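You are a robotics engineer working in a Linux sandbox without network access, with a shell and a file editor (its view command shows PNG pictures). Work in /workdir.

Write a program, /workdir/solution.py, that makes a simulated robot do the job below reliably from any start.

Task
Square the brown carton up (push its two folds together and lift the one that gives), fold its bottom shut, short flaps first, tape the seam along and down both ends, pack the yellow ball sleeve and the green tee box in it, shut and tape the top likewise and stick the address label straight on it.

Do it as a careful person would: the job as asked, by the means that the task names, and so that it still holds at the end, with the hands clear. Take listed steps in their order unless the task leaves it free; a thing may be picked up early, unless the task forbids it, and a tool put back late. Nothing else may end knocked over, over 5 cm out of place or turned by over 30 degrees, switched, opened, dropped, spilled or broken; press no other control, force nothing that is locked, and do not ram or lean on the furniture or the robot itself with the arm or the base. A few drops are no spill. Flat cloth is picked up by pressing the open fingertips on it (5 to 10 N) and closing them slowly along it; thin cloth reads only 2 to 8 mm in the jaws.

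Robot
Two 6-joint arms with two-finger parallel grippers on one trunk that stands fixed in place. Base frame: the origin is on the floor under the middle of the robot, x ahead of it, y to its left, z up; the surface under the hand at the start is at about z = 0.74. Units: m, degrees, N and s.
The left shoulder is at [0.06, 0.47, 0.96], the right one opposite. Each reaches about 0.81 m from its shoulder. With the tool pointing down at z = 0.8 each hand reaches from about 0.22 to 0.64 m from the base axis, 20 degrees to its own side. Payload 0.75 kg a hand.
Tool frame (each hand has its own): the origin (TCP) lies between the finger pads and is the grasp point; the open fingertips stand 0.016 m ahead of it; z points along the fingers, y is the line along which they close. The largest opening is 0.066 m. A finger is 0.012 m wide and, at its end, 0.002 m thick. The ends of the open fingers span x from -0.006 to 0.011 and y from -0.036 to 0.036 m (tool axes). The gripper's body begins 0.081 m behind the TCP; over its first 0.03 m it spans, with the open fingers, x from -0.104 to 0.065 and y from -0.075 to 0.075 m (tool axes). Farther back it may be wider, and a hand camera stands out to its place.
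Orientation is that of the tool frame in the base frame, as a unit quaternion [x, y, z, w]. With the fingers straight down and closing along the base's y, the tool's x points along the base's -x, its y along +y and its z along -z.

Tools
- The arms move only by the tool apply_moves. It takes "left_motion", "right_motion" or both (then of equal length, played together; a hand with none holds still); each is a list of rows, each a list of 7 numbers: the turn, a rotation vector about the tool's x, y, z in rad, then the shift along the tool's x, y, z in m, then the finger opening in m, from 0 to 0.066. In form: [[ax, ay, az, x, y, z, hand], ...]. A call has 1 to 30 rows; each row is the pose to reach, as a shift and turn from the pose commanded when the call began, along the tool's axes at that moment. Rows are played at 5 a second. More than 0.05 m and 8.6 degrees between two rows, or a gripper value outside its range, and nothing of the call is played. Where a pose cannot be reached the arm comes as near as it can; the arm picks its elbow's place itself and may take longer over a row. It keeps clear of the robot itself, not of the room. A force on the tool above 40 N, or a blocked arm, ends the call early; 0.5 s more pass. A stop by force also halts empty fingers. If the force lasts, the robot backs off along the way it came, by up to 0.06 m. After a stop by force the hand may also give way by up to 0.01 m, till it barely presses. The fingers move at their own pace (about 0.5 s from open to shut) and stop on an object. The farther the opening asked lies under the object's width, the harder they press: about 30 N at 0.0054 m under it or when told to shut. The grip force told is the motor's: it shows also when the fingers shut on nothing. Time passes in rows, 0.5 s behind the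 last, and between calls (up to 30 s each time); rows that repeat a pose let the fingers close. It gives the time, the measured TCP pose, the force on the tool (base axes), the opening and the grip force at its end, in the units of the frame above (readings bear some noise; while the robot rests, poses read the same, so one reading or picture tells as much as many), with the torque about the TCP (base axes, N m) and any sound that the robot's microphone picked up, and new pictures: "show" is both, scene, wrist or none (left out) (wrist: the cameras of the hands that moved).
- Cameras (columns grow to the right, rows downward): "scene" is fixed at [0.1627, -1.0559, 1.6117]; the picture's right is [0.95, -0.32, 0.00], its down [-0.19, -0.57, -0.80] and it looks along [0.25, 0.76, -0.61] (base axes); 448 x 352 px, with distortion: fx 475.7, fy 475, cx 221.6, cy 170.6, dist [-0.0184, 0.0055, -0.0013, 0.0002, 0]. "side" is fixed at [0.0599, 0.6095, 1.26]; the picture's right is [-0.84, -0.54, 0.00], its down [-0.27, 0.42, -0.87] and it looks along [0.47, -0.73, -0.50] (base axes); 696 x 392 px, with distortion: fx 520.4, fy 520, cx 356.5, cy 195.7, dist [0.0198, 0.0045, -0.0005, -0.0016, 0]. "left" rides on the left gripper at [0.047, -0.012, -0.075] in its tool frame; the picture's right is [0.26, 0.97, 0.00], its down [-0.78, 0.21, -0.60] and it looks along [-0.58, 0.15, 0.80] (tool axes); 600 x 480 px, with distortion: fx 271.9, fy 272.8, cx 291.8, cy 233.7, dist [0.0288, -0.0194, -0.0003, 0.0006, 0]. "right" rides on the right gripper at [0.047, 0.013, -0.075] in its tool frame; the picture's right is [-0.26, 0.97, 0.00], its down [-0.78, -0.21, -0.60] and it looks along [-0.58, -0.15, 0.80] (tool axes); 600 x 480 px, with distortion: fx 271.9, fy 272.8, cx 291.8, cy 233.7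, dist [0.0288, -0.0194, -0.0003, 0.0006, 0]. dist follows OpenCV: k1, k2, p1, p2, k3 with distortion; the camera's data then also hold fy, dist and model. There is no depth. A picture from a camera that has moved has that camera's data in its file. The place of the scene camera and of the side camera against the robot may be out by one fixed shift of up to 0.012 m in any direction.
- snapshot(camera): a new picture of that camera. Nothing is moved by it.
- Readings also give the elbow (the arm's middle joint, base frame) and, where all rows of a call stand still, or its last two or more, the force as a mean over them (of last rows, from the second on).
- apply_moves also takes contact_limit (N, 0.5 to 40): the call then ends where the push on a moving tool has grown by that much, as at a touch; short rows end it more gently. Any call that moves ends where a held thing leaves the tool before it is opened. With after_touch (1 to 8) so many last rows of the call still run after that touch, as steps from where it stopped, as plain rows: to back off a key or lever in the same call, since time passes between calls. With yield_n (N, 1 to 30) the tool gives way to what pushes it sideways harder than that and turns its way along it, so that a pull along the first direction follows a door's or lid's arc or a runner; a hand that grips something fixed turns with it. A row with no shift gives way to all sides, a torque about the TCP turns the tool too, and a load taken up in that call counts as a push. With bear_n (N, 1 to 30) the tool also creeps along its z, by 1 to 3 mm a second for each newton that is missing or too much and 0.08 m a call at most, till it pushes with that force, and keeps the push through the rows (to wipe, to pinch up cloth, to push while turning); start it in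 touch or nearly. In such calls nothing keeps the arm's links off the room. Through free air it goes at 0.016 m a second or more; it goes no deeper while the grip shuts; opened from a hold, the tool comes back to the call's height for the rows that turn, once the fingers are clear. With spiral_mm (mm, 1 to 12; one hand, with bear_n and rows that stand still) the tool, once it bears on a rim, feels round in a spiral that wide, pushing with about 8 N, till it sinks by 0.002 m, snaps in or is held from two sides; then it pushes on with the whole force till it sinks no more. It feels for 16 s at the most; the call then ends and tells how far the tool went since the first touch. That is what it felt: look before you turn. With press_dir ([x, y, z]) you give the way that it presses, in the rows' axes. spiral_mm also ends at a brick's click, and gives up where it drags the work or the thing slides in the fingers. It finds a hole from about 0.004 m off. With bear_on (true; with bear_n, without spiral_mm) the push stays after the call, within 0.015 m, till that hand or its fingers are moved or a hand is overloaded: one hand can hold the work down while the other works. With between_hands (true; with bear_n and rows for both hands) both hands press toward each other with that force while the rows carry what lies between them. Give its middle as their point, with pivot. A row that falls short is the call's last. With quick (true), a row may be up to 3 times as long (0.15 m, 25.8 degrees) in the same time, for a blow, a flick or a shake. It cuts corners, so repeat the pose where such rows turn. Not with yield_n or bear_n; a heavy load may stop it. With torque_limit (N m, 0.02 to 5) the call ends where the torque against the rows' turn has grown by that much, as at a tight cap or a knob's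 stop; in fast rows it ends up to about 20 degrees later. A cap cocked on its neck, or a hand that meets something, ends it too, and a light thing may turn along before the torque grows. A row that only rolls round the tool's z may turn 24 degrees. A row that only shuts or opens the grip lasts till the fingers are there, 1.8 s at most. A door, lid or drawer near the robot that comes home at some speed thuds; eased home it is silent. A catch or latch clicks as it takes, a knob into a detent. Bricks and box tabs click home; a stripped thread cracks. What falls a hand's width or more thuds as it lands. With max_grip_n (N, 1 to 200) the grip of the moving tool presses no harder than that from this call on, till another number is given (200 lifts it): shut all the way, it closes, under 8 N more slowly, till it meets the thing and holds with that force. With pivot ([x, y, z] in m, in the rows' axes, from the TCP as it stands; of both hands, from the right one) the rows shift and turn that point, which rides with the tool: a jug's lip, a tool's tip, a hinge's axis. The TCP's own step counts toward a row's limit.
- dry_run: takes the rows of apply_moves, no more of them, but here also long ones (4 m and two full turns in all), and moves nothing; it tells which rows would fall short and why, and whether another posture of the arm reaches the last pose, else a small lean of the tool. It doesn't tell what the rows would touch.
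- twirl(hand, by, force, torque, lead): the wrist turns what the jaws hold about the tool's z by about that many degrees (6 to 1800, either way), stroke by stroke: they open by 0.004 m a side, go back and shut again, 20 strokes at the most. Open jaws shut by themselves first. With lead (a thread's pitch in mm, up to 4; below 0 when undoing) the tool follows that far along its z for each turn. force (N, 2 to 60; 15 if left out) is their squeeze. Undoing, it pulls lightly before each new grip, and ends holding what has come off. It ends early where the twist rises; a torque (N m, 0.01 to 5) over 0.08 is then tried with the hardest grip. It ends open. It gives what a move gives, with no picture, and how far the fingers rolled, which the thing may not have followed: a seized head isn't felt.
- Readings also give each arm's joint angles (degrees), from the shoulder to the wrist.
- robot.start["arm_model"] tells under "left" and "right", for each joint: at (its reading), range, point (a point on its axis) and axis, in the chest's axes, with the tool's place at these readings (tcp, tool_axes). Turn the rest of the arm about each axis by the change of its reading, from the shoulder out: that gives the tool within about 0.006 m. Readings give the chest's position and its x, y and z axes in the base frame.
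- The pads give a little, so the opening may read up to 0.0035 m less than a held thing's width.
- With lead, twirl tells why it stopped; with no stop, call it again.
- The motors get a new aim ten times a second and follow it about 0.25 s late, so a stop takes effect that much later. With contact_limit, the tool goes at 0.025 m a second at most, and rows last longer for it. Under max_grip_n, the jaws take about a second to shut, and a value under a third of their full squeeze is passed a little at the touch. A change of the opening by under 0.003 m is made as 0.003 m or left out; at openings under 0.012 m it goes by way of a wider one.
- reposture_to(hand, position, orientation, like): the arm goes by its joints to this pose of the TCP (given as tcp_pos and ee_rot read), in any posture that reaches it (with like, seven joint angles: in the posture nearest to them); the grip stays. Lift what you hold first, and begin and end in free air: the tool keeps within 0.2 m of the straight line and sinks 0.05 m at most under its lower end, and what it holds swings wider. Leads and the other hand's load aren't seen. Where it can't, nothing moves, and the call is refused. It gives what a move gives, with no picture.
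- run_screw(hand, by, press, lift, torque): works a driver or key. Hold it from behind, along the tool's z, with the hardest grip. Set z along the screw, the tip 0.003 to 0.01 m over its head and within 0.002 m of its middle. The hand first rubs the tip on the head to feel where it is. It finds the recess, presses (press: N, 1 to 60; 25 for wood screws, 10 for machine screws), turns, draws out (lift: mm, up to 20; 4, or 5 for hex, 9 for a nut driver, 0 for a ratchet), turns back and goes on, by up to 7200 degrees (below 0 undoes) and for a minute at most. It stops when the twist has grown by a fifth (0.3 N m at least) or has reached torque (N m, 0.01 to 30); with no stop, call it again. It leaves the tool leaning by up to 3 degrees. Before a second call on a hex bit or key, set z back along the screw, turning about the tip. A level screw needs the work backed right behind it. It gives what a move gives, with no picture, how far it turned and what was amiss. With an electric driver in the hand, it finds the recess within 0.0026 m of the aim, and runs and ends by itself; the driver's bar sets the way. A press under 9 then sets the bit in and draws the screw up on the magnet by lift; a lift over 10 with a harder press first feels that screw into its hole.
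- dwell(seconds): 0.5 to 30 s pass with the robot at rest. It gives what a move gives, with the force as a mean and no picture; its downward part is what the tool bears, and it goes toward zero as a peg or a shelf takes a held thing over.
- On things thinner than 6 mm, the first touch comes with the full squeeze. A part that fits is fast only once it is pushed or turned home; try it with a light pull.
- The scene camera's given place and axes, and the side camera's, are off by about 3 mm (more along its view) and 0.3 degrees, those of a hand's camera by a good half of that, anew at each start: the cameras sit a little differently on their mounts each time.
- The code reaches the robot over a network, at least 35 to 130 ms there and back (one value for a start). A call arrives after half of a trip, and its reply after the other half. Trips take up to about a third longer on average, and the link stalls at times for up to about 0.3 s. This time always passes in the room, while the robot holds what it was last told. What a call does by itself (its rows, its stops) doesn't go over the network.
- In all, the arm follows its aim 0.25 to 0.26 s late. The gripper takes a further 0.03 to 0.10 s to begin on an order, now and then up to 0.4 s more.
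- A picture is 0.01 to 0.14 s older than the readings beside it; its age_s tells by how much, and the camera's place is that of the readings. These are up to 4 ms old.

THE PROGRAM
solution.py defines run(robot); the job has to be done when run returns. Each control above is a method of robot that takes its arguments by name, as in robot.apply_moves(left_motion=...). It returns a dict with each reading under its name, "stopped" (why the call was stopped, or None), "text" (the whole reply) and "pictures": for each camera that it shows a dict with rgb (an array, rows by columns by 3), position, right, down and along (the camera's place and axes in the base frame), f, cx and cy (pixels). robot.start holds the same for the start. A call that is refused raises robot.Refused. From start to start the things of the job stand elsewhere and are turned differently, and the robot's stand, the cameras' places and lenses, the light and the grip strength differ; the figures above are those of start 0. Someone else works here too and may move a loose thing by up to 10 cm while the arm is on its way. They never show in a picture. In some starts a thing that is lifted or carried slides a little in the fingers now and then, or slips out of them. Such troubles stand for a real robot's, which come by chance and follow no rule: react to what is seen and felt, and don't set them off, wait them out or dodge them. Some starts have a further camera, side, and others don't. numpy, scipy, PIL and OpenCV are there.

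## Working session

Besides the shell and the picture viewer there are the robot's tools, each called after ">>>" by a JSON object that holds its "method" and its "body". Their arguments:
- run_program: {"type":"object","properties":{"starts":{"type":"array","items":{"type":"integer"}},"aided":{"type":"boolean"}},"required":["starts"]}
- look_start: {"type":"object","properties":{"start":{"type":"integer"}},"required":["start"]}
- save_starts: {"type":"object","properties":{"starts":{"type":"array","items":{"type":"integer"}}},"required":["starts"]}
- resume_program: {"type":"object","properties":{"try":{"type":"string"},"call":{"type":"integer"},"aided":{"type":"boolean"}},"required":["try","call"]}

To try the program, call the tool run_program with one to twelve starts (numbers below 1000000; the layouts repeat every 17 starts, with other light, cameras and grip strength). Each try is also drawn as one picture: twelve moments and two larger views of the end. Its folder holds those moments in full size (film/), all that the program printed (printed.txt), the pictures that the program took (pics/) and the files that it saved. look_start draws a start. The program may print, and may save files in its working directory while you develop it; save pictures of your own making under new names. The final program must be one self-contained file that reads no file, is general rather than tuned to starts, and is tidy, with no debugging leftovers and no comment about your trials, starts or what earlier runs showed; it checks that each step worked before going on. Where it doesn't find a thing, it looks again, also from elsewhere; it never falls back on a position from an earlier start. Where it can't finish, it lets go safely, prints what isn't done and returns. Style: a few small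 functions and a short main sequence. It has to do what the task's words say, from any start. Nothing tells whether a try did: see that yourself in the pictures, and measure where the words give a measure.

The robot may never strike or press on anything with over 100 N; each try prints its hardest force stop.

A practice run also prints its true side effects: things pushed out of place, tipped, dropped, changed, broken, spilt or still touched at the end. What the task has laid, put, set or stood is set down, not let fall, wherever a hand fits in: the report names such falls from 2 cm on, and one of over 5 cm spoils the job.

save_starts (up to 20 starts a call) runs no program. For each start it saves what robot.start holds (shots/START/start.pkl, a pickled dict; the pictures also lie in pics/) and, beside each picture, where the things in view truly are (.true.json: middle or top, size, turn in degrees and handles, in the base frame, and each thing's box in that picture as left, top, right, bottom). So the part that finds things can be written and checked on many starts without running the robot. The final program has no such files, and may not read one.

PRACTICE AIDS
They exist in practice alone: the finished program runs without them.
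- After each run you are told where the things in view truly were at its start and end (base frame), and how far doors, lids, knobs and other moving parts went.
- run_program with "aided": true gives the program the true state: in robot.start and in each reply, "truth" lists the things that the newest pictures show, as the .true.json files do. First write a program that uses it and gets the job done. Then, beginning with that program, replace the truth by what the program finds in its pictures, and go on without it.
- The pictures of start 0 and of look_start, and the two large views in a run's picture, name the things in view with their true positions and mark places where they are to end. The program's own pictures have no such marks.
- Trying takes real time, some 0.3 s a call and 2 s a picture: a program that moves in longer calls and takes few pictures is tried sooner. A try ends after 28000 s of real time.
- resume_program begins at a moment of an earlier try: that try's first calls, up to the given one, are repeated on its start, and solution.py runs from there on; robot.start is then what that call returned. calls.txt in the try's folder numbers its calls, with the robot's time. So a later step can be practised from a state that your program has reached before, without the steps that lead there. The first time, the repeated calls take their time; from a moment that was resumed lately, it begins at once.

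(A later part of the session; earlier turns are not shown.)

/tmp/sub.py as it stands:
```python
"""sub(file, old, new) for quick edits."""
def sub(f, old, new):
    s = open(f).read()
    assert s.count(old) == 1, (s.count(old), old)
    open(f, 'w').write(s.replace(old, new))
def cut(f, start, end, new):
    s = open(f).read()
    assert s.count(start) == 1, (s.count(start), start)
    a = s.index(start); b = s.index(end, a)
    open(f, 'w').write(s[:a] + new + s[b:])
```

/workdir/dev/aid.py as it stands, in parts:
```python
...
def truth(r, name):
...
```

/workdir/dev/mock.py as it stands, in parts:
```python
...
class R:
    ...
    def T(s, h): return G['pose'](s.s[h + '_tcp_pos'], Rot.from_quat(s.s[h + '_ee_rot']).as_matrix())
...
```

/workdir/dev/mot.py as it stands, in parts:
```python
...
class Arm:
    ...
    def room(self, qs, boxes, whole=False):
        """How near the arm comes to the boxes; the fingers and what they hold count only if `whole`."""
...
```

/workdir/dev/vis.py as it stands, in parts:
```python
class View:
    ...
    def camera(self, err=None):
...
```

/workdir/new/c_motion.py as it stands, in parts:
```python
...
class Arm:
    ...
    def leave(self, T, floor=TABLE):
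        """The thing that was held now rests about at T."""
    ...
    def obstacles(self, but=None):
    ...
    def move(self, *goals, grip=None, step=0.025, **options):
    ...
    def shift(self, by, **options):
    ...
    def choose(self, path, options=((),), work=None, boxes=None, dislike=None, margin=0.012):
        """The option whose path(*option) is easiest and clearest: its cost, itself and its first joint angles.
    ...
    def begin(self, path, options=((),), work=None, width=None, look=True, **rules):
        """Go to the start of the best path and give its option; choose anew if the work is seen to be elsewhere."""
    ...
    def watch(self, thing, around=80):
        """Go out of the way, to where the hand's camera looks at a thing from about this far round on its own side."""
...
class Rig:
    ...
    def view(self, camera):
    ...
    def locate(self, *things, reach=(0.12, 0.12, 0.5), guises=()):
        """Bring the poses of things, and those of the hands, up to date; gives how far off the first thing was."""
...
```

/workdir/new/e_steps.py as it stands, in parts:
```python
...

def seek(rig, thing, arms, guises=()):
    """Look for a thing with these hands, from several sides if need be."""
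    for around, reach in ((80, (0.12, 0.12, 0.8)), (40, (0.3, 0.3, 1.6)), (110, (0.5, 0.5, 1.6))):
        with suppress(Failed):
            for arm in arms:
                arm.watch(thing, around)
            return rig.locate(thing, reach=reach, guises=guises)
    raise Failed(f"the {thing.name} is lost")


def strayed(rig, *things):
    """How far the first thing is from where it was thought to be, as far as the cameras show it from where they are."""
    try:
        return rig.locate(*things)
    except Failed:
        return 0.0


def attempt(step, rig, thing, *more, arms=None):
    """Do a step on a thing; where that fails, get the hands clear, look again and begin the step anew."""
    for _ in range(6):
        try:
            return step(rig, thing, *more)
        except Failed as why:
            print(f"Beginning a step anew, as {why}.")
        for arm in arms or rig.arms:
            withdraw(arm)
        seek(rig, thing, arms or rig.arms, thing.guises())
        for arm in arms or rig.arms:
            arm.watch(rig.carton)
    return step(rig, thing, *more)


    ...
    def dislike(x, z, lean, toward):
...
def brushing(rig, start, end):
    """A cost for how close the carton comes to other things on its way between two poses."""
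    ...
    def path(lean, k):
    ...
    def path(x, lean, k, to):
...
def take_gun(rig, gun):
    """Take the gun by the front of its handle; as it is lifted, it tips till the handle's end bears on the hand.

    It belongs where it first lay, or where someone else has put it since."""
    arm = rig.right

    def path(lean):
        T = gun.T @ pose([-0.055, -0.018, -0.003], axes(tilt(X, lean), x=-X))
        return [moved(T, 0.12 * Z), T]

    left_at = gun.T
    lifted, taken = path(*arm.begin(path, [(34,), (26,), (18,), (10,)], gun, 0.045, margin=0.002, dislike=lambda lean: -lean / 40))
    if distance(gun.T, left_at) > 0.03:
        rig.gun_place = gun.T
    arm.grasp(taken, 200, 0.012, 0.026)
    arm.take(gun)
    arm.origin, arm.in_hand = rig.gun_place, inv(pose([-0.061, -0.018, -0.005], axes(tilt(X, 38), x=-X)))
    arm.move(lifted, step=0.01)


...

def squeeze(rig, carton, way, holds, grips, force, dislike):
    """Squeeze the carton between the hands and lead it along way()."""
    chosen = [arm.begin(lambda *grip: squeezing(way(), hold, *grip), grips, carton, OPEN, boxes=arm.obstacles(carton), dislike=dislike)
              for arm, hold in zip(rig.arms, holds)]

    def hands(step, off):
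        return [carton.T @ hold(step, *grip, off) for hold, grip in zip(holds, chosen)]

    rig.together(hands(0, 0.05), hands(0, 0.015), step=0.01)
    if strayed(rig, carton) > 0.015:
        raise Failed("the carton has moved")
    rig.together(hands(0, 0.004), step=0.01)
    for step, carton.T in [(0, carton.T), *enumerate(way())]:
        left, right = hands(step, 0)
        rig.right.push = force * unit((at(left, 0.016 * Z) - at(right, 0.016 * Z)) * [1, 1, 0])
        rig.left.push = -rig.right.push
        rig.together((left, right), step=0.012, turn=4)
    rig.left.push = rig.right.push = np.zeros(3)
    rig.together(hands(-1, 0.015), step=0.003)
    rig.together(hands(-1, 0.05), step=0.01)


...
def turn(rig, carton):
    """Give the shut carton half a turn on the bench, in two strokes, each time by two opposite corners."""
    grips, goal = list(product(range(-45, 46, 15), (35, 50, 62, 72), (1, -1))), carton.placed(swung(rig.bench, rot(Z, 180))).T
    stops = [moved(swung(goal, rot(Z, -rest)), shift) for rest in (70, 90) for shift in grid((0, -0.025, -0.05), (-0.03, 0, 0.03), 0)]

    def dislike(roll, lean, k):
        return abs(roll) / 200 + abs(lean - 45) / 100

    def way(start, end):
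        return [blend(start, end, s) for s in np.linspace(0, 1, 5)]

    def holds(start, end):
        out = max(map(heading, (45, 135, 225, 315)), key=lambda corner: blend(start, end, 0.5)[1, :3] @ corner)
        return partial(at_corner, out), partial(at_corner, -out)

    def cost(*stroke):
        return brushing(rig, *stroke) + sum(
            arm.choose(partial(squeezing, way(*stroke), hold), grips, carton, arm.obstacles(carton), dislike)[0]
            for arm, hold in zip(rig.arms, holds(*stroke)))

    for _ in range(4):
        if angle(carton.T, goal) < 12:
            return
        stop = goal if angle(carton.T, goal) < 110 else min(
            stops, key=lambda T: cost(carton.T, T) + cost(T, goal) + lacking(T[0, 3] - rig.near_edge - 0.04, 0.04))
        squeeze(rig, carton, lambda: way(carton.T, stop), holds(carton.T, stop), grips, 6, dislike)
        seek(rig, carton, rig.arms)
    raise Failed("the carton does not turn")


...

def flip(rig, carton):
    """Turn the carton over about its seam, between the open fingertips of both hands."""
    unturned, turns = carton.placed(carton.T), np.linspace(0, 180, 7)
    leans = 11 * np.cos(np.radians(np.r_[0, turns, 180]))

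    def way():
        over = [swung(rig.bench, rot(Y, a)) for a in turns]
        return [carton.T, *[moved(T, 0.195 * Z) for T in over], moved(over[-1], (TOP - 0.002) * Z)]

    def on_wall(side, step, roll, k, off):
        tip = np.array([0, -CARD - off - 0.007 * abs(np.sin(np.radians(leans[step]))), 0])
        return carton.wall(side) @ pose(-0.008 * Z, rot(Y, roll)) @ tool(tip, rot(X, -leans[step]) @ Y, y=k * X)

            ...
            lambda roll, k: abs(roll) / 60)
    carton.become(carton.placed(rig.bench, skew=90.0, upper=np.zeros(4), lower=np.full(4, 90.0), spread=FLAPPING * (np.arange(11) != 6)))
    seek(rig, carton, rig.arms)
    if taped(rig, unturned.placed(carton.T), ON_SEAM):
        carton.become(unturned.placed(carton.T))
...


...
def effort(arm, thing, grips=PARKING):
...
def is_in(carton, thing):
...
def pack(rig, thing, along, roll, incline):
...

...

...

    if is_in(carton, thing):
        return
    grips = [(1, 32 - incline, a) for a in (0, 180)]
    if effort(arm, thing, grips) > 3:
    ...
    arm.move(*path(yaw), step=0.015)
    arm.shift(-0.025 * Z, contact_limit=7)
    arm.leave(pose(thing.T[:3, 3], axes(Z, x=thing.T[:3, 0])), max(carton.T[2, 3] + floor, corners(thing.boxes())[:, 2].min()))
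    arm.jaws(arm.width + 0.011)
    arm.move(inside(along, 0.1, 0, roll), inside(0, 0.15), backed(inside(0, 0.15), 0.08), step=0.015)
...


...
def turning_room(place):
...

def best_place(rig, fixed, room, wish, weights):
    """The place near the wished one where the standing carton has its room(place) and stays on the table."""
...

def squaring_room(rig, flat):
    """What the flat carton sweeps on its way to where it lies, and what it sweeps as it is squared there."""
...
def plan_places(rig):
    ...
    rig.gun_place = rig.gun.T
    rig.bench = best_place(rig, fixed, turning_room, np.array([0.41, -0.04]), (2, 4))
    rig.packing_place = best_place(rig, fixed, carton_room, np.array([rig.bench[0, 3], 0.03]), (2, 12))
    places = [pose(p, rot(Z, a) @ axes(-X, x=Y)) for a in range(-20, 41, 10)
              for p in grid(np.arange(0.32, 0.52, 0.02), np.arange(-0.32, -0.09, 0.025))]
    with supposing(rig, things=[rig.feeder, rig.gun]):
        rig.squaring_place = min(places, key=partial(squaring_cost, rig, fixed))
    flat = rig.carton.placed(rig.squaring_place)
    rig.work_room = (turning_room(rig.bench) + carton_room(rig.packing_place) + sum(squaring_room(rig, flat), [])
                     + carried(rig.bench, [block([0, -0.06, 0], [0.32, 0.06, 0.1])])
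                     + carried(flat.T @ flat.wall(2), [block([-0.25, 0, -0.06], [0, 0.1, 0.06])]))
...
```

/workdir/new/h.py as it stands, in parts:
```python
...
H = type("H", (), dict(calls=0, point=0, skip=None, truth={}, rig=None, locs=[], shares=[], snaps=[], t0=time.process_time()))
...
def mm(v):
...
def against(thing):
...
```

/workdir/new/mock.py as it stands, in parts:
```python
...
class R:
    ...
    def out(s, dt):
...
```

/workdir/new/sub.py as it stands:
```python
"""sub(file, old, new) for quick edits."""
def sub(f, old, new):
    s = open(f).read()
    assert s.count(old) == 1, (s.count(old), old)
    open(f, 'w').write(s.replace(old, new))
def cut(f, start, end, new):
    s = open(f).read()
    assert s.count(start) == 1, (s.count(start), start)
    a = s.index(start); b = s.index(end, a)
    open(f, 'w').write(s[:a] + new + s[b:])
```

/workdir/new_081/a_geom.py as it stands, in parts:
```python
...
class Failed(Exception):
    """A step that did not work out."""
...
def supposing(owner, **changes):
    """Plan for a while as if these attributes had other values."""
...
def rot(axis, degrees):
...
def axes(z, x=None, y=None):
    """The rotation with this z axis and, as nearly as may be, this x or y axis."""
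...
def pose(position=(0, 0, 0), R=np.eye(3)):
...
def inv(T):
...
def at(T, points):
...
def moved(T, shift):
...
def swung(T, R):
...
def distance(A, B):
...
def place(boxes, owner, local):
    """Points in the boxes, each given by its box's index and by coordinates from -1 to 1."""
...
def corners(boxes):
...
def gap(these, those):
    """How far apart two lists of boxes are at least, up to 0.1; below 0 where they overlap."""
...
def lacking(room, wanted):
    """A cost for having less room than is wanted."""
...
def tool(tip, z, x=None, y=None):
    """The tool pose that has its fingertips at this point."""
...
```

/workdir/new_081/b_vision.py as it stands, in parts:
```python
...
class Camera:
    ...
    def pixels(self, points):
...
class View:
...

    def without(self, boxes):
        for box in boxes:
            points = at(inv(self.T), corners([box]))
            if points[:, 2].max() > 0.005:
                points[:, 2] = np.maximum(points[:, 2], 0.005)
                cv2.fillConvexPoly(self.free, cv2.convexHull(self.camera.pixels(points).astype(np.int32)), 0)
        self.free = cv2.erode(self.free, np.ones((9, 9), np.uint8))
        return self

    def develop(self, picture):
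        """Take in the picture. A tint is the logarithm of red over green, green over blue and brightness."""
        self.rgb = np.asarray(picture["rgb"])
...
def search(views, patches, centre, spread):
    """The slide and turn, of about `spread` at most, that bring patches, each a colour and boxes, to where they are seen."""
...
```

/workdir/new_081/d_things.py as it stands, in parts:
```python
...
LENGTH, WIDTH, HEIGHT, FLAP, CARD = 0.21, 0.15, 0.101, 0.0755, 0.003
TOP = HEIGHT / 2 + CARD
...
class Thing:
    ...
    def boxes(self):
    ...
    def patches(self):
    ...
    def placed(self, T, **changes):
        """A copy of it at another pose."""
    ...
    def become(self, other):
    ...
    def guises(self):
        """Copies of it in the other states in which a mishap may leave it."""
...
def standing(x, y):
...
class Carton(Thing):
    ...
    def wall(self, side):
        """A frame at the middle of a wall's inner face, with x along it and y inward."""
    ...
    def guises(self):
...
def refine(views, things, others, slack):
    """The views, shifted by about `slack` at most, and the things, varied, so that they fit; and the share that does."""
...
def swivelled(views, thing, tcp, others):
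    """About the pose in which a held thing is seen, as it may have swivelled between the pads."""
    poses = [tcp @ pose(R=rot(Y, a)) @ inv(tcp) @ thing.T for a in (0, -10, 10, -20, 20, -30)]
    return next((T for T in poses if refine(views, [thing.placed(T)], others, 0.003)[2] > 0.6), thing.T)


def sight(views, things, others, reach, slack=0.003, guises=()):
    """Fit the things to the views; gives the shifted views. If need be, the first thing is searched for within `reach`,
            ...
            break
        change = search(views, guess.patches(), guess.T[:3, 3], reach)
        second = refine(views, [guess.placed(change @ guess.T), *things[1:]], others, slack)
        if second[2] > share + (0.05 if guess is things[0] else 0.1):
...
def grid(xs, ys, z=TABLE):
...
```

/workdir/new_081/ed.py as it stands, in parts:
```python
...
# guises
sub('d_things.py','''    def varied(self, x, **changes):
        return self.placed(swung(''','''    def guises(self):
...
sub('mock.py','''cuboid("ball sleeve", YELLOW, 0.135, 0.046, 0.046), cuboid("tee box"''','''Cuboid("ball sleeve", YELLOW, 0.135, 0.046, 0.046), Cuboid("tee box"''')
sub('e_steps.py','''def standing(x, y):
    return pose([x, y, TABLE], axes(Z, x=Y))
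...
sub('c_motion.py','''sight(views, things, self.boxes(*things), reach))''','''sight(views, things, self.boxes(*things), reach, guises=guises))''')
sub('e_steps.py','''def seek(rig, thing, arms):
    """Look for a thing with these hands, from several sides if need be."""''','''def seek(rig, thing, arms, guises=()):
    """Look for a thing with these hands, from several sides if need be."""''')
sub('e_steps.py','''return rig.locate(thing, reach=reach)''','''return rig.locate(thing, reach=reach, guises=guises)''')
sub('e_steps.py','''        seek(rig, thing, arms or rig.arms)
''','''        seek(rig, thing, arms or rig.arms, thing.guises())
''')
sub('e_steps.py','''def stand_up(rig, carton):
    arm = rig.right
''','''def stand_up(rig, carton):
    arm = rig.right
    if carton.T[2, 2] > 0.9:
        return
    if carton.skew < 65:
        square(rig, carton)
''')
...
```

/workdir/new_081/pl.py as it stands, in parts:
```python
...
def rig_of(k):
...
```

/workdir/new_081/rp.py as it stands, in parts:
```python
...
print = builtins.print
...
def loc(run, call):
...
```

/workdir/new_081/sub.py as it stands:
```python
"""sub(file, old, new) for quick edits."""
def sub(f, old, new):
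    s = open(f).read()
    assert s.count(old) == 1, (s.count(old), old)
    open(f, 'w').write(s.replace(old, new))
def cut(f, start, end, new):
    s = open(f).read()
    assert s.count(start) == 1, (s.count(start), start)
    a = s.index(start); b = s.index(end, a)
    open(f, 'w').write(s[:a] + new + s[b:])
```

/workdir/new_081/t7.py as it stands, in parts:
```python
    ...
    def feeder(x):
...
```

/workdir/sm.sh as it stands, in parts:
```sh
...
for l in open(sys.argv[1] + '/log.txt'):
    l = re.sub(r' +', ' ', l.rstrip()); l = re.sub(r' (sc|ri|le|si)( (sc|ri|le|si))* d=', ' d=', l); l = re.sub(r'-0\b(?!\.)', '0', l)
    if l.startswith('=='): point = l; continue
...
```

View /workdir/v/a.png

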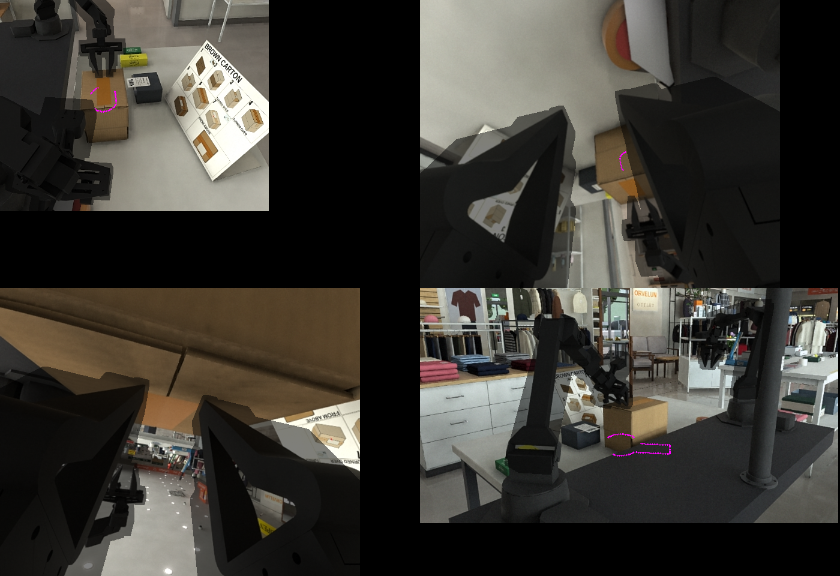

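```bash
cd /workdir/new && python3 - <<'E'
from sub import *
f = 'e_steps.py'
cut(f, 'def seek(rig, thing, arms', 'def strayed', '''def seek(rig, thing, arms):
    """Look for a thing with these hands, if need be from other sides and all over the table."""
    last = thing.T
    spots = sorted(grid((0.35, 0.55), np.arange(-0.65, 0.4, 0.25), last[2, 3]), key=lambda spot: distance(pose(spot), last))
    looks = [(last, 80, (0.12, 0.12, 0.8)), (last, 40, (0.3, 0.3, np.pi)), (last, 110, (0.3, 0.3, np.pi))]
    for thing.T, around, reach in looks + [(pose(spot, last[:3, :3]), 40, (0.21, 0.21, np.pi)) for spot in spots]:
        with suppress(Failed):
            for arm in arms:
                arm.watch(thing, around)
            return rig.locate(thing, reach=reach, guises=thing.guises())
    thing.T = last
    raise Failed(f"the {thing.name} is lost")


''')
sub(f, "seek(rig, thing, arms or rig.arms, thing.guises())", "seek(rig, thing, arms or rig.arms)")
sub(f, "        return [moved(T, 0.12 * Z), T]\n", "        return [gun.T @ pose([-0.09, -0.018, 0.15], axes(-Z, x=-X)), moved(T, 0.1 * Z), T]\n")
sub(f, "    lifted, taken = path(*arm.begin(path, [(34,), (26,), (18,), (10,)], gun, 0.045, margin=0.002, dislike=lambda lean: -lean / 40))\n",
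       "    _, above, taken = path(*arm.begin(path, [(34,), (26,), (18,), (10,)], gun, 0.045, margin=0.002, dislike=lambda lean: -lean / 40))\n    arm.move(above)\n")
sub(f, "    arm.move(lifted, step=0.01)\n", "    arm.move(moved(taken, 0.12 * Z), step=0.01)\n")
f = 'd_things.py'
sub(f, '''    poses = [tcp @ pose(R=rot(Y, a)) @ inv(tcp) @ thing.T for a in (0, -10, 10, -20, 20, -30)]
    return next((T for T in poses if refine(views, [thing.placed(T)], others, 0.003)[2] > 0.6), thing.T)
''', '''    def share(T):
        return refine(views, [thing.placed(T)], others, 0.003)[2]

    poses = [tcp @ pose(R=rot(Y, a)) @ inv(tcp) @ thing.T for a in range(-30, 31, 6)]
    return thing.T if share(thing.T) > 0.8 else max(poses, key=share)
''')
sub(f, "        change = search(views, guess.patches(), guess.T[:3, 3], reach)\n", "        change = search([view.without(others if reach[0] > 0.2 else []) for view in views], guess.patches(), guess.T[:3, 3], reach)\n")
sub('b_vision.py', '''    def without(self, boxes):
        for box in boxes:
            points = at(inv(self.T), corners([box]))
            if points[:, 2].max() > 0.005:
                points[:, 2] = np.maximum(points[:, 2], 0.005)
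                cv2.fillConvexPoly(self.free, cv2.convexHull(self.camera.pixels(points).astype(np.int32)), 0)
        self.free = cv2.erode(self.free, np.ones((9, 9), np.uint8))
        return self
''', '''    def without(self, boxes):
        """A copy in which these boxes, and a margin round them, are not free."""
        other, free = copy.copy(self), np.ones_like(self.free)
        for box in boxes:
            points = at(inv(self.T), corners([box]))
            if points[:, 2].max() > 0.005:
                points[:, 2] = np.maximum(points[:, 2], 0.005)
                cv2.fillConvexPoly(free, cv2.convexHull(self.camera.pixels(points).astype(np.int32)), 0)
        other.free = self.free & cv2.erode(free, np.ones((9, 9), np.uint8))
        return other
''')
E
cat > t8.py <<'E'
from rp import *
import time
for run, call in (('086_start22', 490), ('086_start22', 504)):
    rig, views, things, k = loc(run, call); arm = rig.right; t = time.time()
    arm.held.T = swivelled(views, arm.held, arm.tcp, rig.boxes(arm.held))
    sight(views, things, rig.boxes(*things), (0.12,0.12,0.5)); arm.in_hand = inv(arm.tcp) @ arm.held.T
    print(against(arm.held), time.time() - t)
E
python3 t8.py; grep -n "^  #.* see.*pack.* \(ball\|tee\)" ../runs/086_start2[15]/log.txt | grep -v pick | cut -c1-170 | head -12
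```

```text
err [-6 -2 1] dir -0 -1 grip [-61 -20 -4] [ 0.43  0.   -0.9 ] 2.745893716812134
err [-5 -5 3] dir -2 1 grip [-69 -20 -6] [ 0.57 -0.06 -0.82] 3.785217046737671
../runs/086_start21/log.txt:145:  #697 see pack/strayed ball sleeve 0.97 0.97 ri le si d=4 [-1 -0 -0] [2 -0 0] [410 28] 129  err [6 3 -0] -0 tilt 4
../runs/086_start21/log.txt:147:  #706 see fill/pack ball sleeve 0.83 sc ri le si d=36 [-0 1 2] [-0 -1 -1] [412 97] 173  err [4 -26 26] -0 tilt 0 err [7 3 2] -0 w90 b 90 
../runs/086_start21/log.txt:156:  #734 see pack/strayed tee box 0.99 0.99 ri le si d=2 [-0 0 0] [0 -0 -0] [416 34] 126  err [8 2 0] -1 tilt 12
../runs/086_start21/log.txt:157:  #742 see fill/pack tee box 0.89 sc ri si d=0 [0 0 0] [-0 0 0] [424 28] 177  err [6 1 3] -0 tilt 6 err [7 4 2] -0 w90 b - 90 90 90 t -1 2
../runs/086_start25/log.txt:148:  #730 see pack/strayed ball sleeve 0.98 0.98 ri le si d=2 [0 -0 0] [0 0 1] [413 27] -50  err [2 2 -2] -1 tilt 3
../runs/086_start25/log.txt:150:  #739 see fill/pack ball sleeve 0.96 sc ri le si d=5 [1 -1 -1] [0 0 -1] [416 74] -1  err [2 2 2] -1 tilt 0 err [2 1 1] -0 w90 b 90 90 90 
../runs/086_start25/log.txt:164:  #787 see pack/strayed tee box 1.0 1.0 ri le si d=2 [0 0 1] [-0 -0 0] [423 12] 130  err [2 2 -1] -1 tilt 11
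../runs/086_start25/log.txt:165:  #794 see fill/pack tee box 0.97 ri si d=2 [0 0 0] [-0 0 -0] [433 4] -180  err [0 -2 3] 0 tilt 6 err [2 1 1] -0 w90 b 90 90 90 90
```

```bash
cd /workdir && for r in 086_start21 086_start25 081_start18 081_start24; do grep -h "fill/pack\|pack/" runs/$r/log.txt | grep "STOP\|see fill/pack.*err.*err" | sed -E 's/ +/ /g; s/ (sc|ri|le|si)( (sc|ri|le|si))* d=/ d=/' | cut -c1-135; done; ls runs/086_start21
```

```text
 #699 STOP fill/pack stopped in row 2 (left hand): the force on the tool changed by as much as was asked; the commanded pose now li
 #706 see fill/pack ball sleeve 0.83 d=36 [-0 1 2] [-0 -1 -1] [412 97] 173 err [4 -26 26] -0 tilt 0 err [7 3 2] -0 w90 b 90 90 90 90 t 
 #742 see fill/pack tee box 0.89 d=0 [0 0 0] [-0 0 0] [424 28] 177 err [6 1 3] -0 tilt 6 err [7 4 2] -0 w90 b - 90 90 90 t -1 20 -1 -1
 #694 STOP pack/pick stopped in row 5 (left hand): the held thing left the tool; the commanded pose is now the measured one
 #732 STOP fill/pack stopped in row 2 (left hand): the force on the tool changed by as much as was asked; the commanded pose now li
 #739 see fill/pack ball sleeve 0.96 d=5 [1 -1 -1] [0 0 -1] [416 74] -1 err [2 2 2] -1 tilt 0 err [2 1 1] -0 w90 b 90 90 90 90
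 #752 STOP pack/travel stopped (left hand): the held thing left the tool; the commanded pose is now the measured one
 #794 see fill/pack tee box 0.97 d=2 [0 0 0] [-0 0 -0] [433 4] -180 err [0 -2 3] 0 tilt 6 err [2 1 1] -0 w90 b 90 90 90 90
 #709 STOP fill/pack stopped in row 2 (left hand): the force on the tool changed by as much as was asked; the commanded pose now li
 #716 see fill/pack ball sleeve 0.87 d=7 [1 1 -0] [-1 -1 0] [365 76] -3 err [-1 4 2] -1 tilt 0 err [0 4 2] -1 w90 b 90 90 90 90
 #749 see fill/pack tee box 0.86 d=0 [0 0 0] [-0 0 1] [383 5] -1 err [-3 1 3] 1 tilt 6 err [-0 3 2] -1 w90 b - 90 90 -
 #715 STOP fill/pack stopped in row 2 (left hand): the force on the tool changed by as much as was asked; the commanded pose now li
 #722 see fill/pack ball sleeve 0.9 d=7 [1 -0 -1] [-1 0 -1] [415 75] 176 err [-2 0 2] -3 tilt 0 err [-3 -1 2] -1 w90 b 90 90 90 90
 #754 see fill/pack tee box 0.95 d=0 [0 0 0] [-0 0 0] [431 6] 179 err [-4 -2 3] -0 tilt 6 err [-3 -1 2] -1 w90 b - 90 90 -
calls.txt
film
film.png
locs.pkl
log.txt
pics
printed.txt
solution.py
state01.bin
state02.bin
state03.bin
state04.bin
state05.bin
state06.bin
state07.bin
state08.bin
state09.bin
state10.bin
state11.bin
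state12.bin
state13.bin
state14.bin
state15.bin
state16.bin
state17.bin
state18.bin
state19.bin
state20.bin
state21.bin
state22.bin
state23.bin
state24.bin
state25.bin
state26.bin
state27.bin
state28.bin
state29.bin
state30.bin
state31.bin
state32.bin
state33.bin
```

```bash
cd /workdir/new && cat > t8.py <<'E'
from rp import *
for run, call in (('086_start21', 706), ('086_start25', 739), ('081_start18', 716), ('081_start24', 722)):
    rig, views, things, k = loc(run, call); s, c = things
    print(run, 'floor', round(s.floor, 4), 'carton floor', round(c.T[2,3] + 0.0055 - HEIGHT/2, 4), mm(at(inv(c.T), s.T[:3,3])), 'true', H.truth['yellow ball sleeve']['centre'], mm(at(inv(c.T), H.truth['yellow ball sleeve']['centre'])))
E
python3 t8.py; sed -n '696,703p' ../runs/086_start21/calls.txt | tr '\n' ';'; sed -n '729,735p' ../runs/086_start25/calls.txt | tr '\n' ';'; grep -h "#69[0-9]" ../runs/086_start21/log.txt | cut -c1-260
```

```text
086_start21 floor 0.7725 carton floor 0.7485 [33 2 2] true [0.408, 0.123, 0.77] [93 4 -24]
086_start25 floor 0.7485 carton floor 0.7485 [41 -5 -22] true [0.414, 0.072, 0.77] [43 -3 -24]
081_start18 floor 0.7485 carton floor 0.7485 [42 -1 -22] true [0.366, 0.072, 0.77] [45 -3 -24]
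081_start24 floor 0.7485 carton floor 0.7485 [42 -4 -22] true [0.417, 0.075, 0.77] [47 -6 -24]
696 880.1 s snapshot;697 880.2 s snapshot;698 885.8 s apply_moves;699 887.0 s apply_moves;700 888.2 s apply_moves;701 891.6 s apply_moves;702 892.7 s dwell;703 892.7 s snapshot;729 930.7 s snapshot;730 930.8 s snapshot;731 936.4 s apply_moves;732 938.5 s apply_moves;733 939.7 s apply_moves;734 943.5 s apply_moves;735 944.6 s dwell;  #692 see fill/pack carton 0.93 sc ri si d=6 [0 0 0] [-1 -0 0] [411 30] 89 sk 90 [4 2 1 0] err [8 6 2] -1 w90 b - 90 90 90
  #697 see pack/strayed ball sleeve 0.97 0.97 ri le si d=4 [-1 -0 -0] [2 -0 0] [410 28] 129  err [6 3 -0] -0 tilt 4
  #699 STOP fill/pack stopped in row 2 (left hand): the force on the tool changed by as much as was asked; the commanded pose now li
```

```bash
cd /workdir/new && python3 - <<'E'
from sub import *
f = 'e_steps.py'
sub(f, '''    arm.shift(-0.025 * Z, contact_limit=7)
    arm.leave(pose(thing.T[:3, 3], axes(Z, x=thing.T[:3, 0])), max(carton.T[2, 3] + floor, corners(thing.boxes())[:, 2].min()))
''', '''    for limit in (7, 12):
        if above_floor() > 0.008:
            arm.shift(-(above_floor() + 0.005) * Z, contact_limit=limit)
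    arm.leave(pose(thing.T[:3, 3], axes(Z, x=thing.T[:3, 0])), carton.T[2, 3] + floor)
''')
sub(f, '''    if is_in(carton, thing):
        return
    grips''', '''    def above_floor():
        return at(inv(carton.T), corners(thing.boxes()))[:, 2].min() - floor

    if is_in(carton, thing):
        return
    grips''')
E
(timeout 550 python3 mock.py 0 1 2 3 4 5 6 7 > /tmp/m1.txt 2>&1 &) ; timeout 560 python3 mock.py 8 9 10 11 12 13 14 15 16 > /tmp/m2.txt 2>&1; cat /tmp/m1.txt /tmp/m2.txt | grep -v "^==\|why\|^places" | cut -c1-110 | head -70
```

```text
--- layout 0
  l slide/drag cost 1.15 [0.14, 0.08, 30.0, -45.0] [ 65  53  56 -14  44  28]
  l flip/squeeze cost 1.46 [0, 1] [  26   39  110  -73  -68 -150]
DONE #627 t=1053 cpu=55
--- layout 1
DONE #630 t=1064 cpu=69
--- layout 2
  r stand_up/carry cost 1.40 [22, -20, 1] [ 90  24 115 -81  71  54]
  l flip/squeeze cost 1.61 [-30, 1] [  21   40  108  -82  -74 -118]
  l pack/pick cost 1.23 [1, 29, 180] [ 11  20 112 -15  20  23]
DONE #585 t=975 cpu=62
--- layout 3
  r stand_up/carry cost 1.49 [22, -20, 1] [  71    7  146 -140   47   80]
DONE #622 t=1043 cpu=66
--- layout 4
  r stand_up/carry cost 1.40 [22, -20, 1] [ 90  19 125 -94  61  59]
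  l pack/pick cost 1.23 [1, 29, 180] [ 11  20 112 -15  20  23]
DONE #614 t=1029 cpu=67
--- layout 5
  r stand_up/carry cost 1.32 [22, -10, 1] [104   1 153 -87  67  66]
DONE #611 t=1025 cpu=60
--- layout 6
  l park/pick cost 1.75 [-0.5, 45.0, 0.0, 0.02] [  32   52   65   51   64 -103]
  l slide/drag cost 1.11 [0.14, 0.03, 30.0, -45.0] [ 60  48  66 -12  38  23]
DONE #637 t=1076 cpu=67
--- layout 7
  r stand_up/carry cost 1.39 [22, -20, 1] [ 90  17 129 -87  67  60]
  l pack/pick cost 1.23 [1, 29, 180] [ 11  20 112 -15  20  23]
DONE #595 t=994 cpu=56
--- layout 8
  r stand_up/carry cost 1.46 [22, -20, 1] [  76    6  147 -134   49   78]
DONE #602 t=1006 cpu=68
--- layout 9
  l slide/drag cost 1.29 [0.14, -0.03, 30.0, -45.0] [ 61  53  55 -12  43  22]
DONE #616 t=1033 cpu=59
--- layout 10
  r stand_up/carry cost 1.43 [22, -20, 1] [  83   12  137 -113   53   67]
  l pack/pick cost 1.23 [1, 29, 180] [ 11  20 112 -15  20  23]
DONE #612 t=1027 cpu=66
--- layout 11
  r stand_up/carry cost 1.52 [22, -20, 1] [ 99  10 141 -90  66  66]
  l flip/squeeze cost inf None False
FAILED #291 Failed: the left hand has no room for its work

--- layout 12
  r stand_up/carry cost 1.40 [22, -20, 1] [ 90  19 125 -94  61  59]
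DONE #611 t=1026 cpu=68
--- layout 13
  l park/pick cost 1.32 [0.0, 30.0, 180.0, 0.02] [ 41  56  50  30  64 -76]
  r stand_up/carry cost 1.40 [22, -20, 1] [ 87  19 125 -97  59  59]
DONE #616 t=1036 cpu=71
--- layout 14
  r stand_up/carry cost 1.37 [22, -20, 1] [ 90  28 107 -81  70  50]
  l pack/pick cost 1.23 [1, 29, 180] [ 11  20 112 -15  20  23]
DONE #605 t=1015 cpu=62
--- layout 15
  l park/pick cost 1.59 [-0.5, 30.0, 180.0, 0.02] [ 40  58  47  31  70 -84]
  r stand_up/carry cost 2.30 [22, -35, 1] [  77    9  148 -132   55   85]
DONE #626 t=1054 cpu=54
```

```bash
cd /workdir/new && sed -n '/layout 11/,/layout 12/p' /tmp/m2.txt | grep -v "^==" | cut -c1-170; sed -n '/layout 16/,$p' /tmp/m2.txt | grep -v "^==" | cut -c1-170; grep -B3 "flip/squeeze" /tmp/m1.txt | grep -v "^==" | cut -c1-150; cat mock.py | head -60
```

```text
--- layout 11
places [410 -40] [370 30] [360 -170] 90 [610 310] 90 [490 340] 180
  r stand_up/carry cost 1.52 [22, -20, 1] [ 99  10 141 -90  66  66]
   why: 10 of 14 options have postures
   why: 0.11 [-20, 1] body label feeder -9 body furniture0 5 front carton -1 front label feeder -4
   why: 0.11 [-10, 1] body label feeder -12 body furniture0 8 front carton -1 front label feeder 2
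  l flip/squeeze cost inf None False
FAILED #291 Failed: the left hand has no room for its work

--- layout 12
--- layout 0
places [410 -70] [380 30] [360 -120] 90 [490 340] 180 [550 250] 0
  l slide/drag cost 1.15 [0.14, 0.08, 30.0, -45.0] [ 65  53  56 -14  44  28]
  l flip/squeeze cost 1.46 [0, 1] [  26   39  110  -73  -68 -150]
--
--- layout 2
places [410 -40] [410 30] [400 -145] 80 [490 400] 180 [610 400] -90
  r stand_up/carry cost 1.40 [22, -20, 1] [ 90  24 115 -81  71  54]
  l flip/squeeze cost 1.61 [-30, 1] [  21   40  108  -82  -74 -118]
"""mock.py [-v] layouts...: kinematics-only run of the code base."""
import sys, os, pickle, glob, time, subprocess
V = '-v' in sys.argv; args = [a for a in sys.argv[1:] if a != '-v']
if len(args) > 1:
    from concurrent.futures import ThreadPoolExecutor
    for o in ThreadPoolExecutor(2).map(lambda a: subprocess.run([sys.executable, __file__, a] + ['-v'] * V, capture_output=True, text=True, env=dict(os.environ, OMP_NUM_THREADS='1', OPENBLAS_NUM_THREADS='1')), args): print(o.stdout + o.stderr[-800:], end='', flush=True)
    sys.exit()
n = int(args[0]); os.makedirs(f'/tmp/mock{n}', exist_ok=True); os.chdir(f'/tmp/mock{n}')
for f in sorted(glob.glob('/workdir/new/[a-f]_*.py')) + ['/workdir/new/h.py']: exec(compile(open(f).read(), f, 'exec'))
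MOCK, VERBOSE = True, V
st = pickle.load(open(f'/workdir/shots/{n}/start.pkl', 'rb'))
class R:
    class Refused(Exception): pass
    def __init__(s): s.start = st; s.s = dict(st, stopped=None, text=''); s.q = {h: np.radians(np.delete(st[h + '_joint angles'], 2)) for h in SIDES}
    def out(s, dt):
        s.s = dict(s.s, time=s.s['time'] + dt, **{h + '_joint angles': np.insert(np.degrees(q), 2, 0) for h, q in s.q.items()}); return s.s
    def apply_moves(s, **k):
        for h in SIDES:
            if h + '_motion' in k:
                c = Chain(h); T = c.forward(s.q[h]); rows = k[h + '_motion']
                s.q[h] = c.follow(s.q[h], [T @ pose(w[3:6], turned(w[:3])) for w in rows])[-1]; s.s[h + '_width'] = rows[-1][6] or (0.006 if k.get('max_grip_n') == 10 else getattr(s, 'w', 0))
        return s.out(0.5 + len(rows) / 5)
    def reposture_to(s, hand, position, orientation, like): s.q[hand] = np.radians(np.delete(like, 2)); return s.out(2)
    def dwell(s, seconds): return s.out(seconds)
robot = R()
Chain.lag = lambda *a: 0
Rig.locate = lambda *a, **k: 0.0
Rig.redder = lambda *a: float(sys._getframe(2).f_code.co_name != "flip")
_grasp0 = Arm.grasp
def _mg(arm, T, force, least, most):
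    robot.w = max((least + most) / 2, 0); _grasp0(arm, T, force, least, most); robot.w = 0
Arm.grasp = _mg
def look_round(rig):
    Ts, (rig.near_edge, rig.left_end), rig.furniture = pickle.load(open('/workdir/new/layouts.pkl', 'rb'))[n]
    things = [Carton(), Cuboid("ball sleeve", YELLOW, 0.135, 0.046, 0.046), Cuboid("tee box", GREEN, 0.095, 0.05, 0.03), label_feeder(), tape_gun()]
    rig.carton, rig.sleeve, rig.tees, rig.feeder, rig.gun = rig.things = [t.placed(T) for t, T in zip(things, Ts)]
    for a in rig.arms: a.repose(HOME)
run(robot)
builtins.print(f'--- layout {n}\n' + ''.join(l for l in open('log.txt') if V or not l.startswith(('==', '   ', 'edges')) or l.startswith(('    ', '   why'))), end='')
```

```bash
cd /workdir/new && cat pl.py | head -20; cat > t8.py <<'E'
from pl import *
def flip_cost(rig, place, arm, side):
    carton = rig.carton.placed(place, skew=90.0, upper=np.full(4, 90.0), lower=np.zeros(4)); turns = np.linspace(0, 180, 7)
    leans = 11 * np.cos(np.radians(np.r_[0, turns, 180]))
    over = [swung(place, rot(Y, a)) for a in turns]
    way = [carton.T, *[moved(T, 0.195 * Z) for T in over], moved(over[-1], (TOP - 0.002) * Z)]
    def on_wall(step, roll, k, off):
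        tip = np.array([0, -CARD - off - 0.007 * abs(np.sin(np.radians(leans[step]))), 0])
        return carton.wall(side) @ pose(-0.008 * Z, rot(Y, roll)) @ tool(tip, rot(X, -leans[step]) @ Y, y=k * X)
    with supposing(rig, things=[rig.feeder, rig.gun]):
        return arm.choose(partial(squeezing, way, on_wall), list(product(range(-30, 31, 10), (1, -1))), None, rig.furniture + rig.boxes(), lambda roll, k: abs(roll) / 60)[:2]
for k in (0, 2, 11):
    rig = rig_of(k); print(k, 'feeder', mm(corners(rig.feeder.boxes())[:, :2].min(0)), mm(corners(rig.feeder.boxes())[:, :2].max(0)), 'edge', rig.near_edge)
    for y in (-0.04, -0.07, -0.1):
        print('  ', y, *['%.2f:%.2f/%.2f' % (x, flip_cost(rig, standing(x, y), rig.left, 0)[0], flip_cost(rig, standing(x, y), rig.right, 1)[0]) for x in (0.37, 0.39, 0.41, 0.43)])
E
python3 t8.py
```

```text
"""Offline planning bench: rig(n) and top views."""
import sys
_a = sys.argv; sys.argv = ['x', '13']
exec(open('/workdir/new/mock.py').read().split("run(robot)\nbuiltins")[0]); sys.argv = _a; print = builtins.print
def rig_of(k):
    global n, st; n = k; st = pickle.load(open(f'/workdir/shots/{n}/start.pkl', 'rb'))
    global robot; robot = R(); rig = Rig(robot); look_round(rig); return rig
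def top(rig, extra=(), title=''):
    im = np.full((210, 390, 3), 90, np.uint8); px = lambda p: np.int32(np.column_stack([(0.55 - p[:, 1]) * 300, (0.85 - p[:, 0]) * 300]))
    def fill(bs, col, line=False):
        for b in bs:
            h = cv2.convexHull(px(corners([b]))); cv2.polylines(im, [h], True, col) if line else cv2.fillConvexPoly(im, h, col)
    fill([block([rig.near_edge, -0.8, 0], [1, rig.left_end, 1])], (225, 225, 225)); fill(rig.furniture[1:], (30, 30, 30))
    for t, col in zip((rig.carton, rig.sleeve, rig.tees, rig.feeder, rig.gun), ((150, 110, 60), (220, 220, 0), (0, 150, 0), (60, 60, 110), (200, 40, 30))): fill(t.boxes(), col)
    for bs, col in extra: fill(bs, col, True)
    cv2.putText(im, title, (3, 14), 0, 0.45, (255, 0, 255)); return im
def sheet(ims, cols=4, out='/workdir/v/a.png'):
    ims = ims + [0 * ims[0]] * (-len(ims) % cols)
    cv2.imwrite(out, np.vstack([np.hstack(ims[k:k + cols]) for k in range(0, len(ims), cols)])[..., ::-1])
0 feeder [473 7] [640 160] edge 0.3040000000000001
   -0.04 0.37:0.25/0.36 0.39:0.22/0.25 0.41:0.22/0.23 0.43:3.74/0.23
   -0.07 0.37:0.23/0.39 0.39:0.22/0.26 0.41:1.48/0.23 0.43:inf/0.23
   -0.1 0.37:0.22/0.43 0.39:0.46/0.29 0.41:inf/0.26 0.43:inf/0.26
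2 feeder [470 205] [614 325] edge 0.2940000000000001
   -0.04 0.37:0.25/0.36 0.39:0.69/0.25 0.41:1.62/0.23 0.43:2.75/0.23
   -0.07 0.37:0.23/0.39 0.39:0.22/0.26 0.41:0.22/0.23 0.43:1.86/0.23
   -0.1 0.37:0.22/0.43 0.39:0.22/0.29 0.41:0.25/0.26 0.43:0.41/0.26
11 feeder [472 77] [628 212] edge 0.24400000000000005
   -0.04 0.37:0.25/0.36 0.39:0.22/0.25 0.41:inf/0.23 0.43:inf/0.23
   -0.07 0.37:0.23/0.39 0.39:0.51/0.26 0.41:inf/0.23 0.43:inf/0.23
   -0.1 0.37:0.22/0.43 0.39:0.51/0.29 0.41:2.50/0.26 0.43:inf/0.26
```

```bash
cd /workdir/new && python3 - <<'E'
from sub import *
f = 'e_steps.py'
cut(f, 'def flip(rig, carton):', '    carton.become(carton.placed(rig.bench, skew=90.0', '''def flipping(carton, place):
    """How to squeeze the carton so as to turn it over about its seam: the way, the holds, the grips and their dislike."""
    turns = np.linspace(0, 180, 7)
    leans = 11 * np.cos(np.radians(np.r_[0, turns, 180]))

    def way():
        over = [swung(place, rot(Y, a)) for a in turns]
        return [carton.T, *[moved(T, 0.195 * Z) for T in over], moved(over[-1], (TOP - 0.002) * Z)]

    def on_wall(side, step, roll, k, off):
        tip = np.array([0, -CARD - off - 0.007 * abs(np.sin(np.radians(leans[step]))), 0])
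        return carton.wall(side) @ pose(-0.008 * Z, rot(Y, roll)) @ tool(tip, rot(X, -leans[step]) @ Y, y=k * X)

    holds = partial(on_wall, 0), partial(on_wall, 1)
    return way, holds, list(product(range(-30, 31, 10), (1, -1))), lambda roll, k: abs(roll) / 60


def flip(rig, carton):
    unturned = carton.placed(carton.T)
    squeeze(rig, carton, 10, *flipping(carton, rig.bench))
''')
sub(f, "def squeeze(rig, carton, way, holds, grips, force, dislike):\n", '''def squeezing_cost(rig, way, holds, grips, dislike):
    return sum(arm.choose(partial(squeezing, way(), hold), grips, rig.carton, arm.obstacles(rig.carton), dislike)[0]
               for arm, hold in zip(rig.arms, holds))


def squeeze(rig, carton, force, way, holds, grips, dislike):
''')
sub(f, '''        return brushing(rig, *stroke) + sum(
            arm.choose(partial(squeezing, way(*stroke), hold), grips, carton, arm.obstacles(carton), dislike)[0]
            for arm, hold in zip(rig.arms, holds(*stroke)))
''', '''        return brushing(rig, *stroke) + squeezing_cost(rig, partial(way, *stroke), holds(*stroke), grips, dislike)
''')
sub(f, "squeeze(rig, carton, lambda: way(carton.T, stop), holds(carton.T, stop), grips, 6, dislike)", "squeeze(rig, carton, 6, lambda: way(carton.T, stop), holds(carton.T, stop), grips, dislike)")
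cut(f, 'def best_place(', 'def squaring_room', '''def best_place(rig, fixed, room, wish, weights, effort=lambda place: 0):
    """The place near the wished one where the standing carton has its room(place), stays on the table and is easy to work on."""
    def cost(place):
        return (lacking(gap(room(place), fixed), 0.025) + lacking(place[0, 3] - rig.near_edge - 0.07, 0.035)
                + np.abs(place[:2, 3] - wish) @ weights)

    places = [standing(*wish + shift[:2]) for shift in grid(np.arange(-0.12, 0.1, 0.01), np.arange(-0.1, 0.04, 0.01))]
    return min(sorted(places, key=cost)[:36], key=lambda place: cost(place) + effort(place))


def flipping_cost(rig, place):
    """What it takes to turn the carton over here, also if it should stand a little farther out."""
    carton = rig.carton.placed(moved(place, 0.006 * X), skew=90.0, upper=np.full(4, 90.0))
    return squeezing_cost(rig, *flipping(carton, moved(place, 0.006 * X)))


''')
cut(f, '    rig.bench = best_place', '    flat = rig.carton.placed(rig.squaring_place)', '''    places = [pose(p, rot(Z, a) @ axes(-X, x=Y)) for a in range(-20, 41, 10)
              for p in grid(np.arange(0.32, 0.52, 0.02), np.arange(-0.32, -0.09, 0.025))]
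    with supposing(rig, things=[rig.feeder, rig.gun]):
        rig.bench = best_place(rig, fixed, turning_room, np.array([0.41, -0.04]), (2, 4), partial(flipping_cost, rig))
        rig.squaring_place = min(places, key=partial(squaring_cost, rig, fixed))
    rig.packing_place = best_place(rig, fixed, carton_room, np.array([rig.bench[0, 3], 0.03]), (2, 12))
''')
E
sed -i 's/effort=lambda place: 0/labour=lambda place: 0/; s/cost(place) + effort(place))/cost(place) + labour(place))/' e_steps.py
cat > t8.py <<'E'
from pl import *
import time
for k in range(17):
    rig = rig_of(k); fixed = rig.furniture[1:] + rig.feeder.boxes() + rig.gun.boxes(); t = time.time()
    with supposing(rig, things=[rig.feeder, rig.gun]):
        a = best_place(rig, fixed, turning_room, np.array([0.41, -0.04]), (2, 4))
        b = best_place(rig, fixed, turning_room, np.array([0.41, -0.04]), (2, 4), partial(flipping_cost, rig))
        print(k, 'edge %.3f' % rig.near_edge, mm(a[:2,3]), '%.2f' % flipping_cost(rig, a), '->', mm(b[:2,3]), '%.2f' % flipping_cost(rig, b), 'gap %.0f' % (1000 * gap(turning_room(b), fixed)), '%.0fs' % (time.time() - t))
E
timeout 560 python3 t8.py
```

```text
0 edge 0.304 [410 -70] 2.96 -> [400 -60] 0.52 gap 17 14s
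1 edge 0.250 [360 -40] 0.66 -> [370 -50] 0.55 gap 20 10s
2 edge 0.294 [410 -40] 2.09 -> [410 -60] 0.45 gap 93 13s
3 edge 0.302 [410 -40] 0.45 -> [410 -40] 0.45 gap 53 9s
4 edge 0.256 [410 -40] 0.45 -> [410 -40] 0.45 gap 53 10s
5 edge 0.200 [340 -130] 0.96 -> [360 -140] 0.88 gap 22 11s
6 edge 0.248 [350 -40] 0.83 -> [360 -40] 0.66 gap 20 10s
7 edge 0.248 [410 -40] 0.45 -> [410 -40] 0.45 gap 50 11s
8 edge 0.254 [410 -40] 0.45 -> [410 -40] 0.45 gap 40 10s
9 edge 0.252 [360 -40] 0.66 -> [370 -50] 0.55 gap 23 10s
10 edge 0.302 [410 -40] 0.45 -> [410 -40] 0.45 gap 61 11s
11 edge 0.244 [410 -40] inf -> [380 -40] 0.48 gap 47 12s
12 edge 0.300 [410 -40] 0.45 -> [410 -40] 0.45 gap 43 10s
13 edge 0.306 [410 -40] 0.45 -> [410 -40] 0.45 gap 21 10s
14 edge 0.302 [410 -40] 0.45 -> [410 -40] 0.45 gap 71 10s
15 edge 0.356 [460 -50] 0.57 -> [450 -40] 0.50 gap 27 10s
16 edge 0.254 [400 -40] 0.45 -> [400 -40] 0.45 gap 29 10s
```

```bash
cd /workdir/new && python3 mock.py 11 16 | grep -v "^==\|why\|^places" | cut -c1-110; python3 mk.py; rm -rf ../new_093; cp -r ../new ../new_093
```

```text
--- layout 11
DONE #583 t=969 cpu=62
--- layout 16
  l pack/pick cost 1.93 [1, 20, 180] [ 35  48  62 -14  54  41]
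DONE #629 t=1057 cpu=67
```

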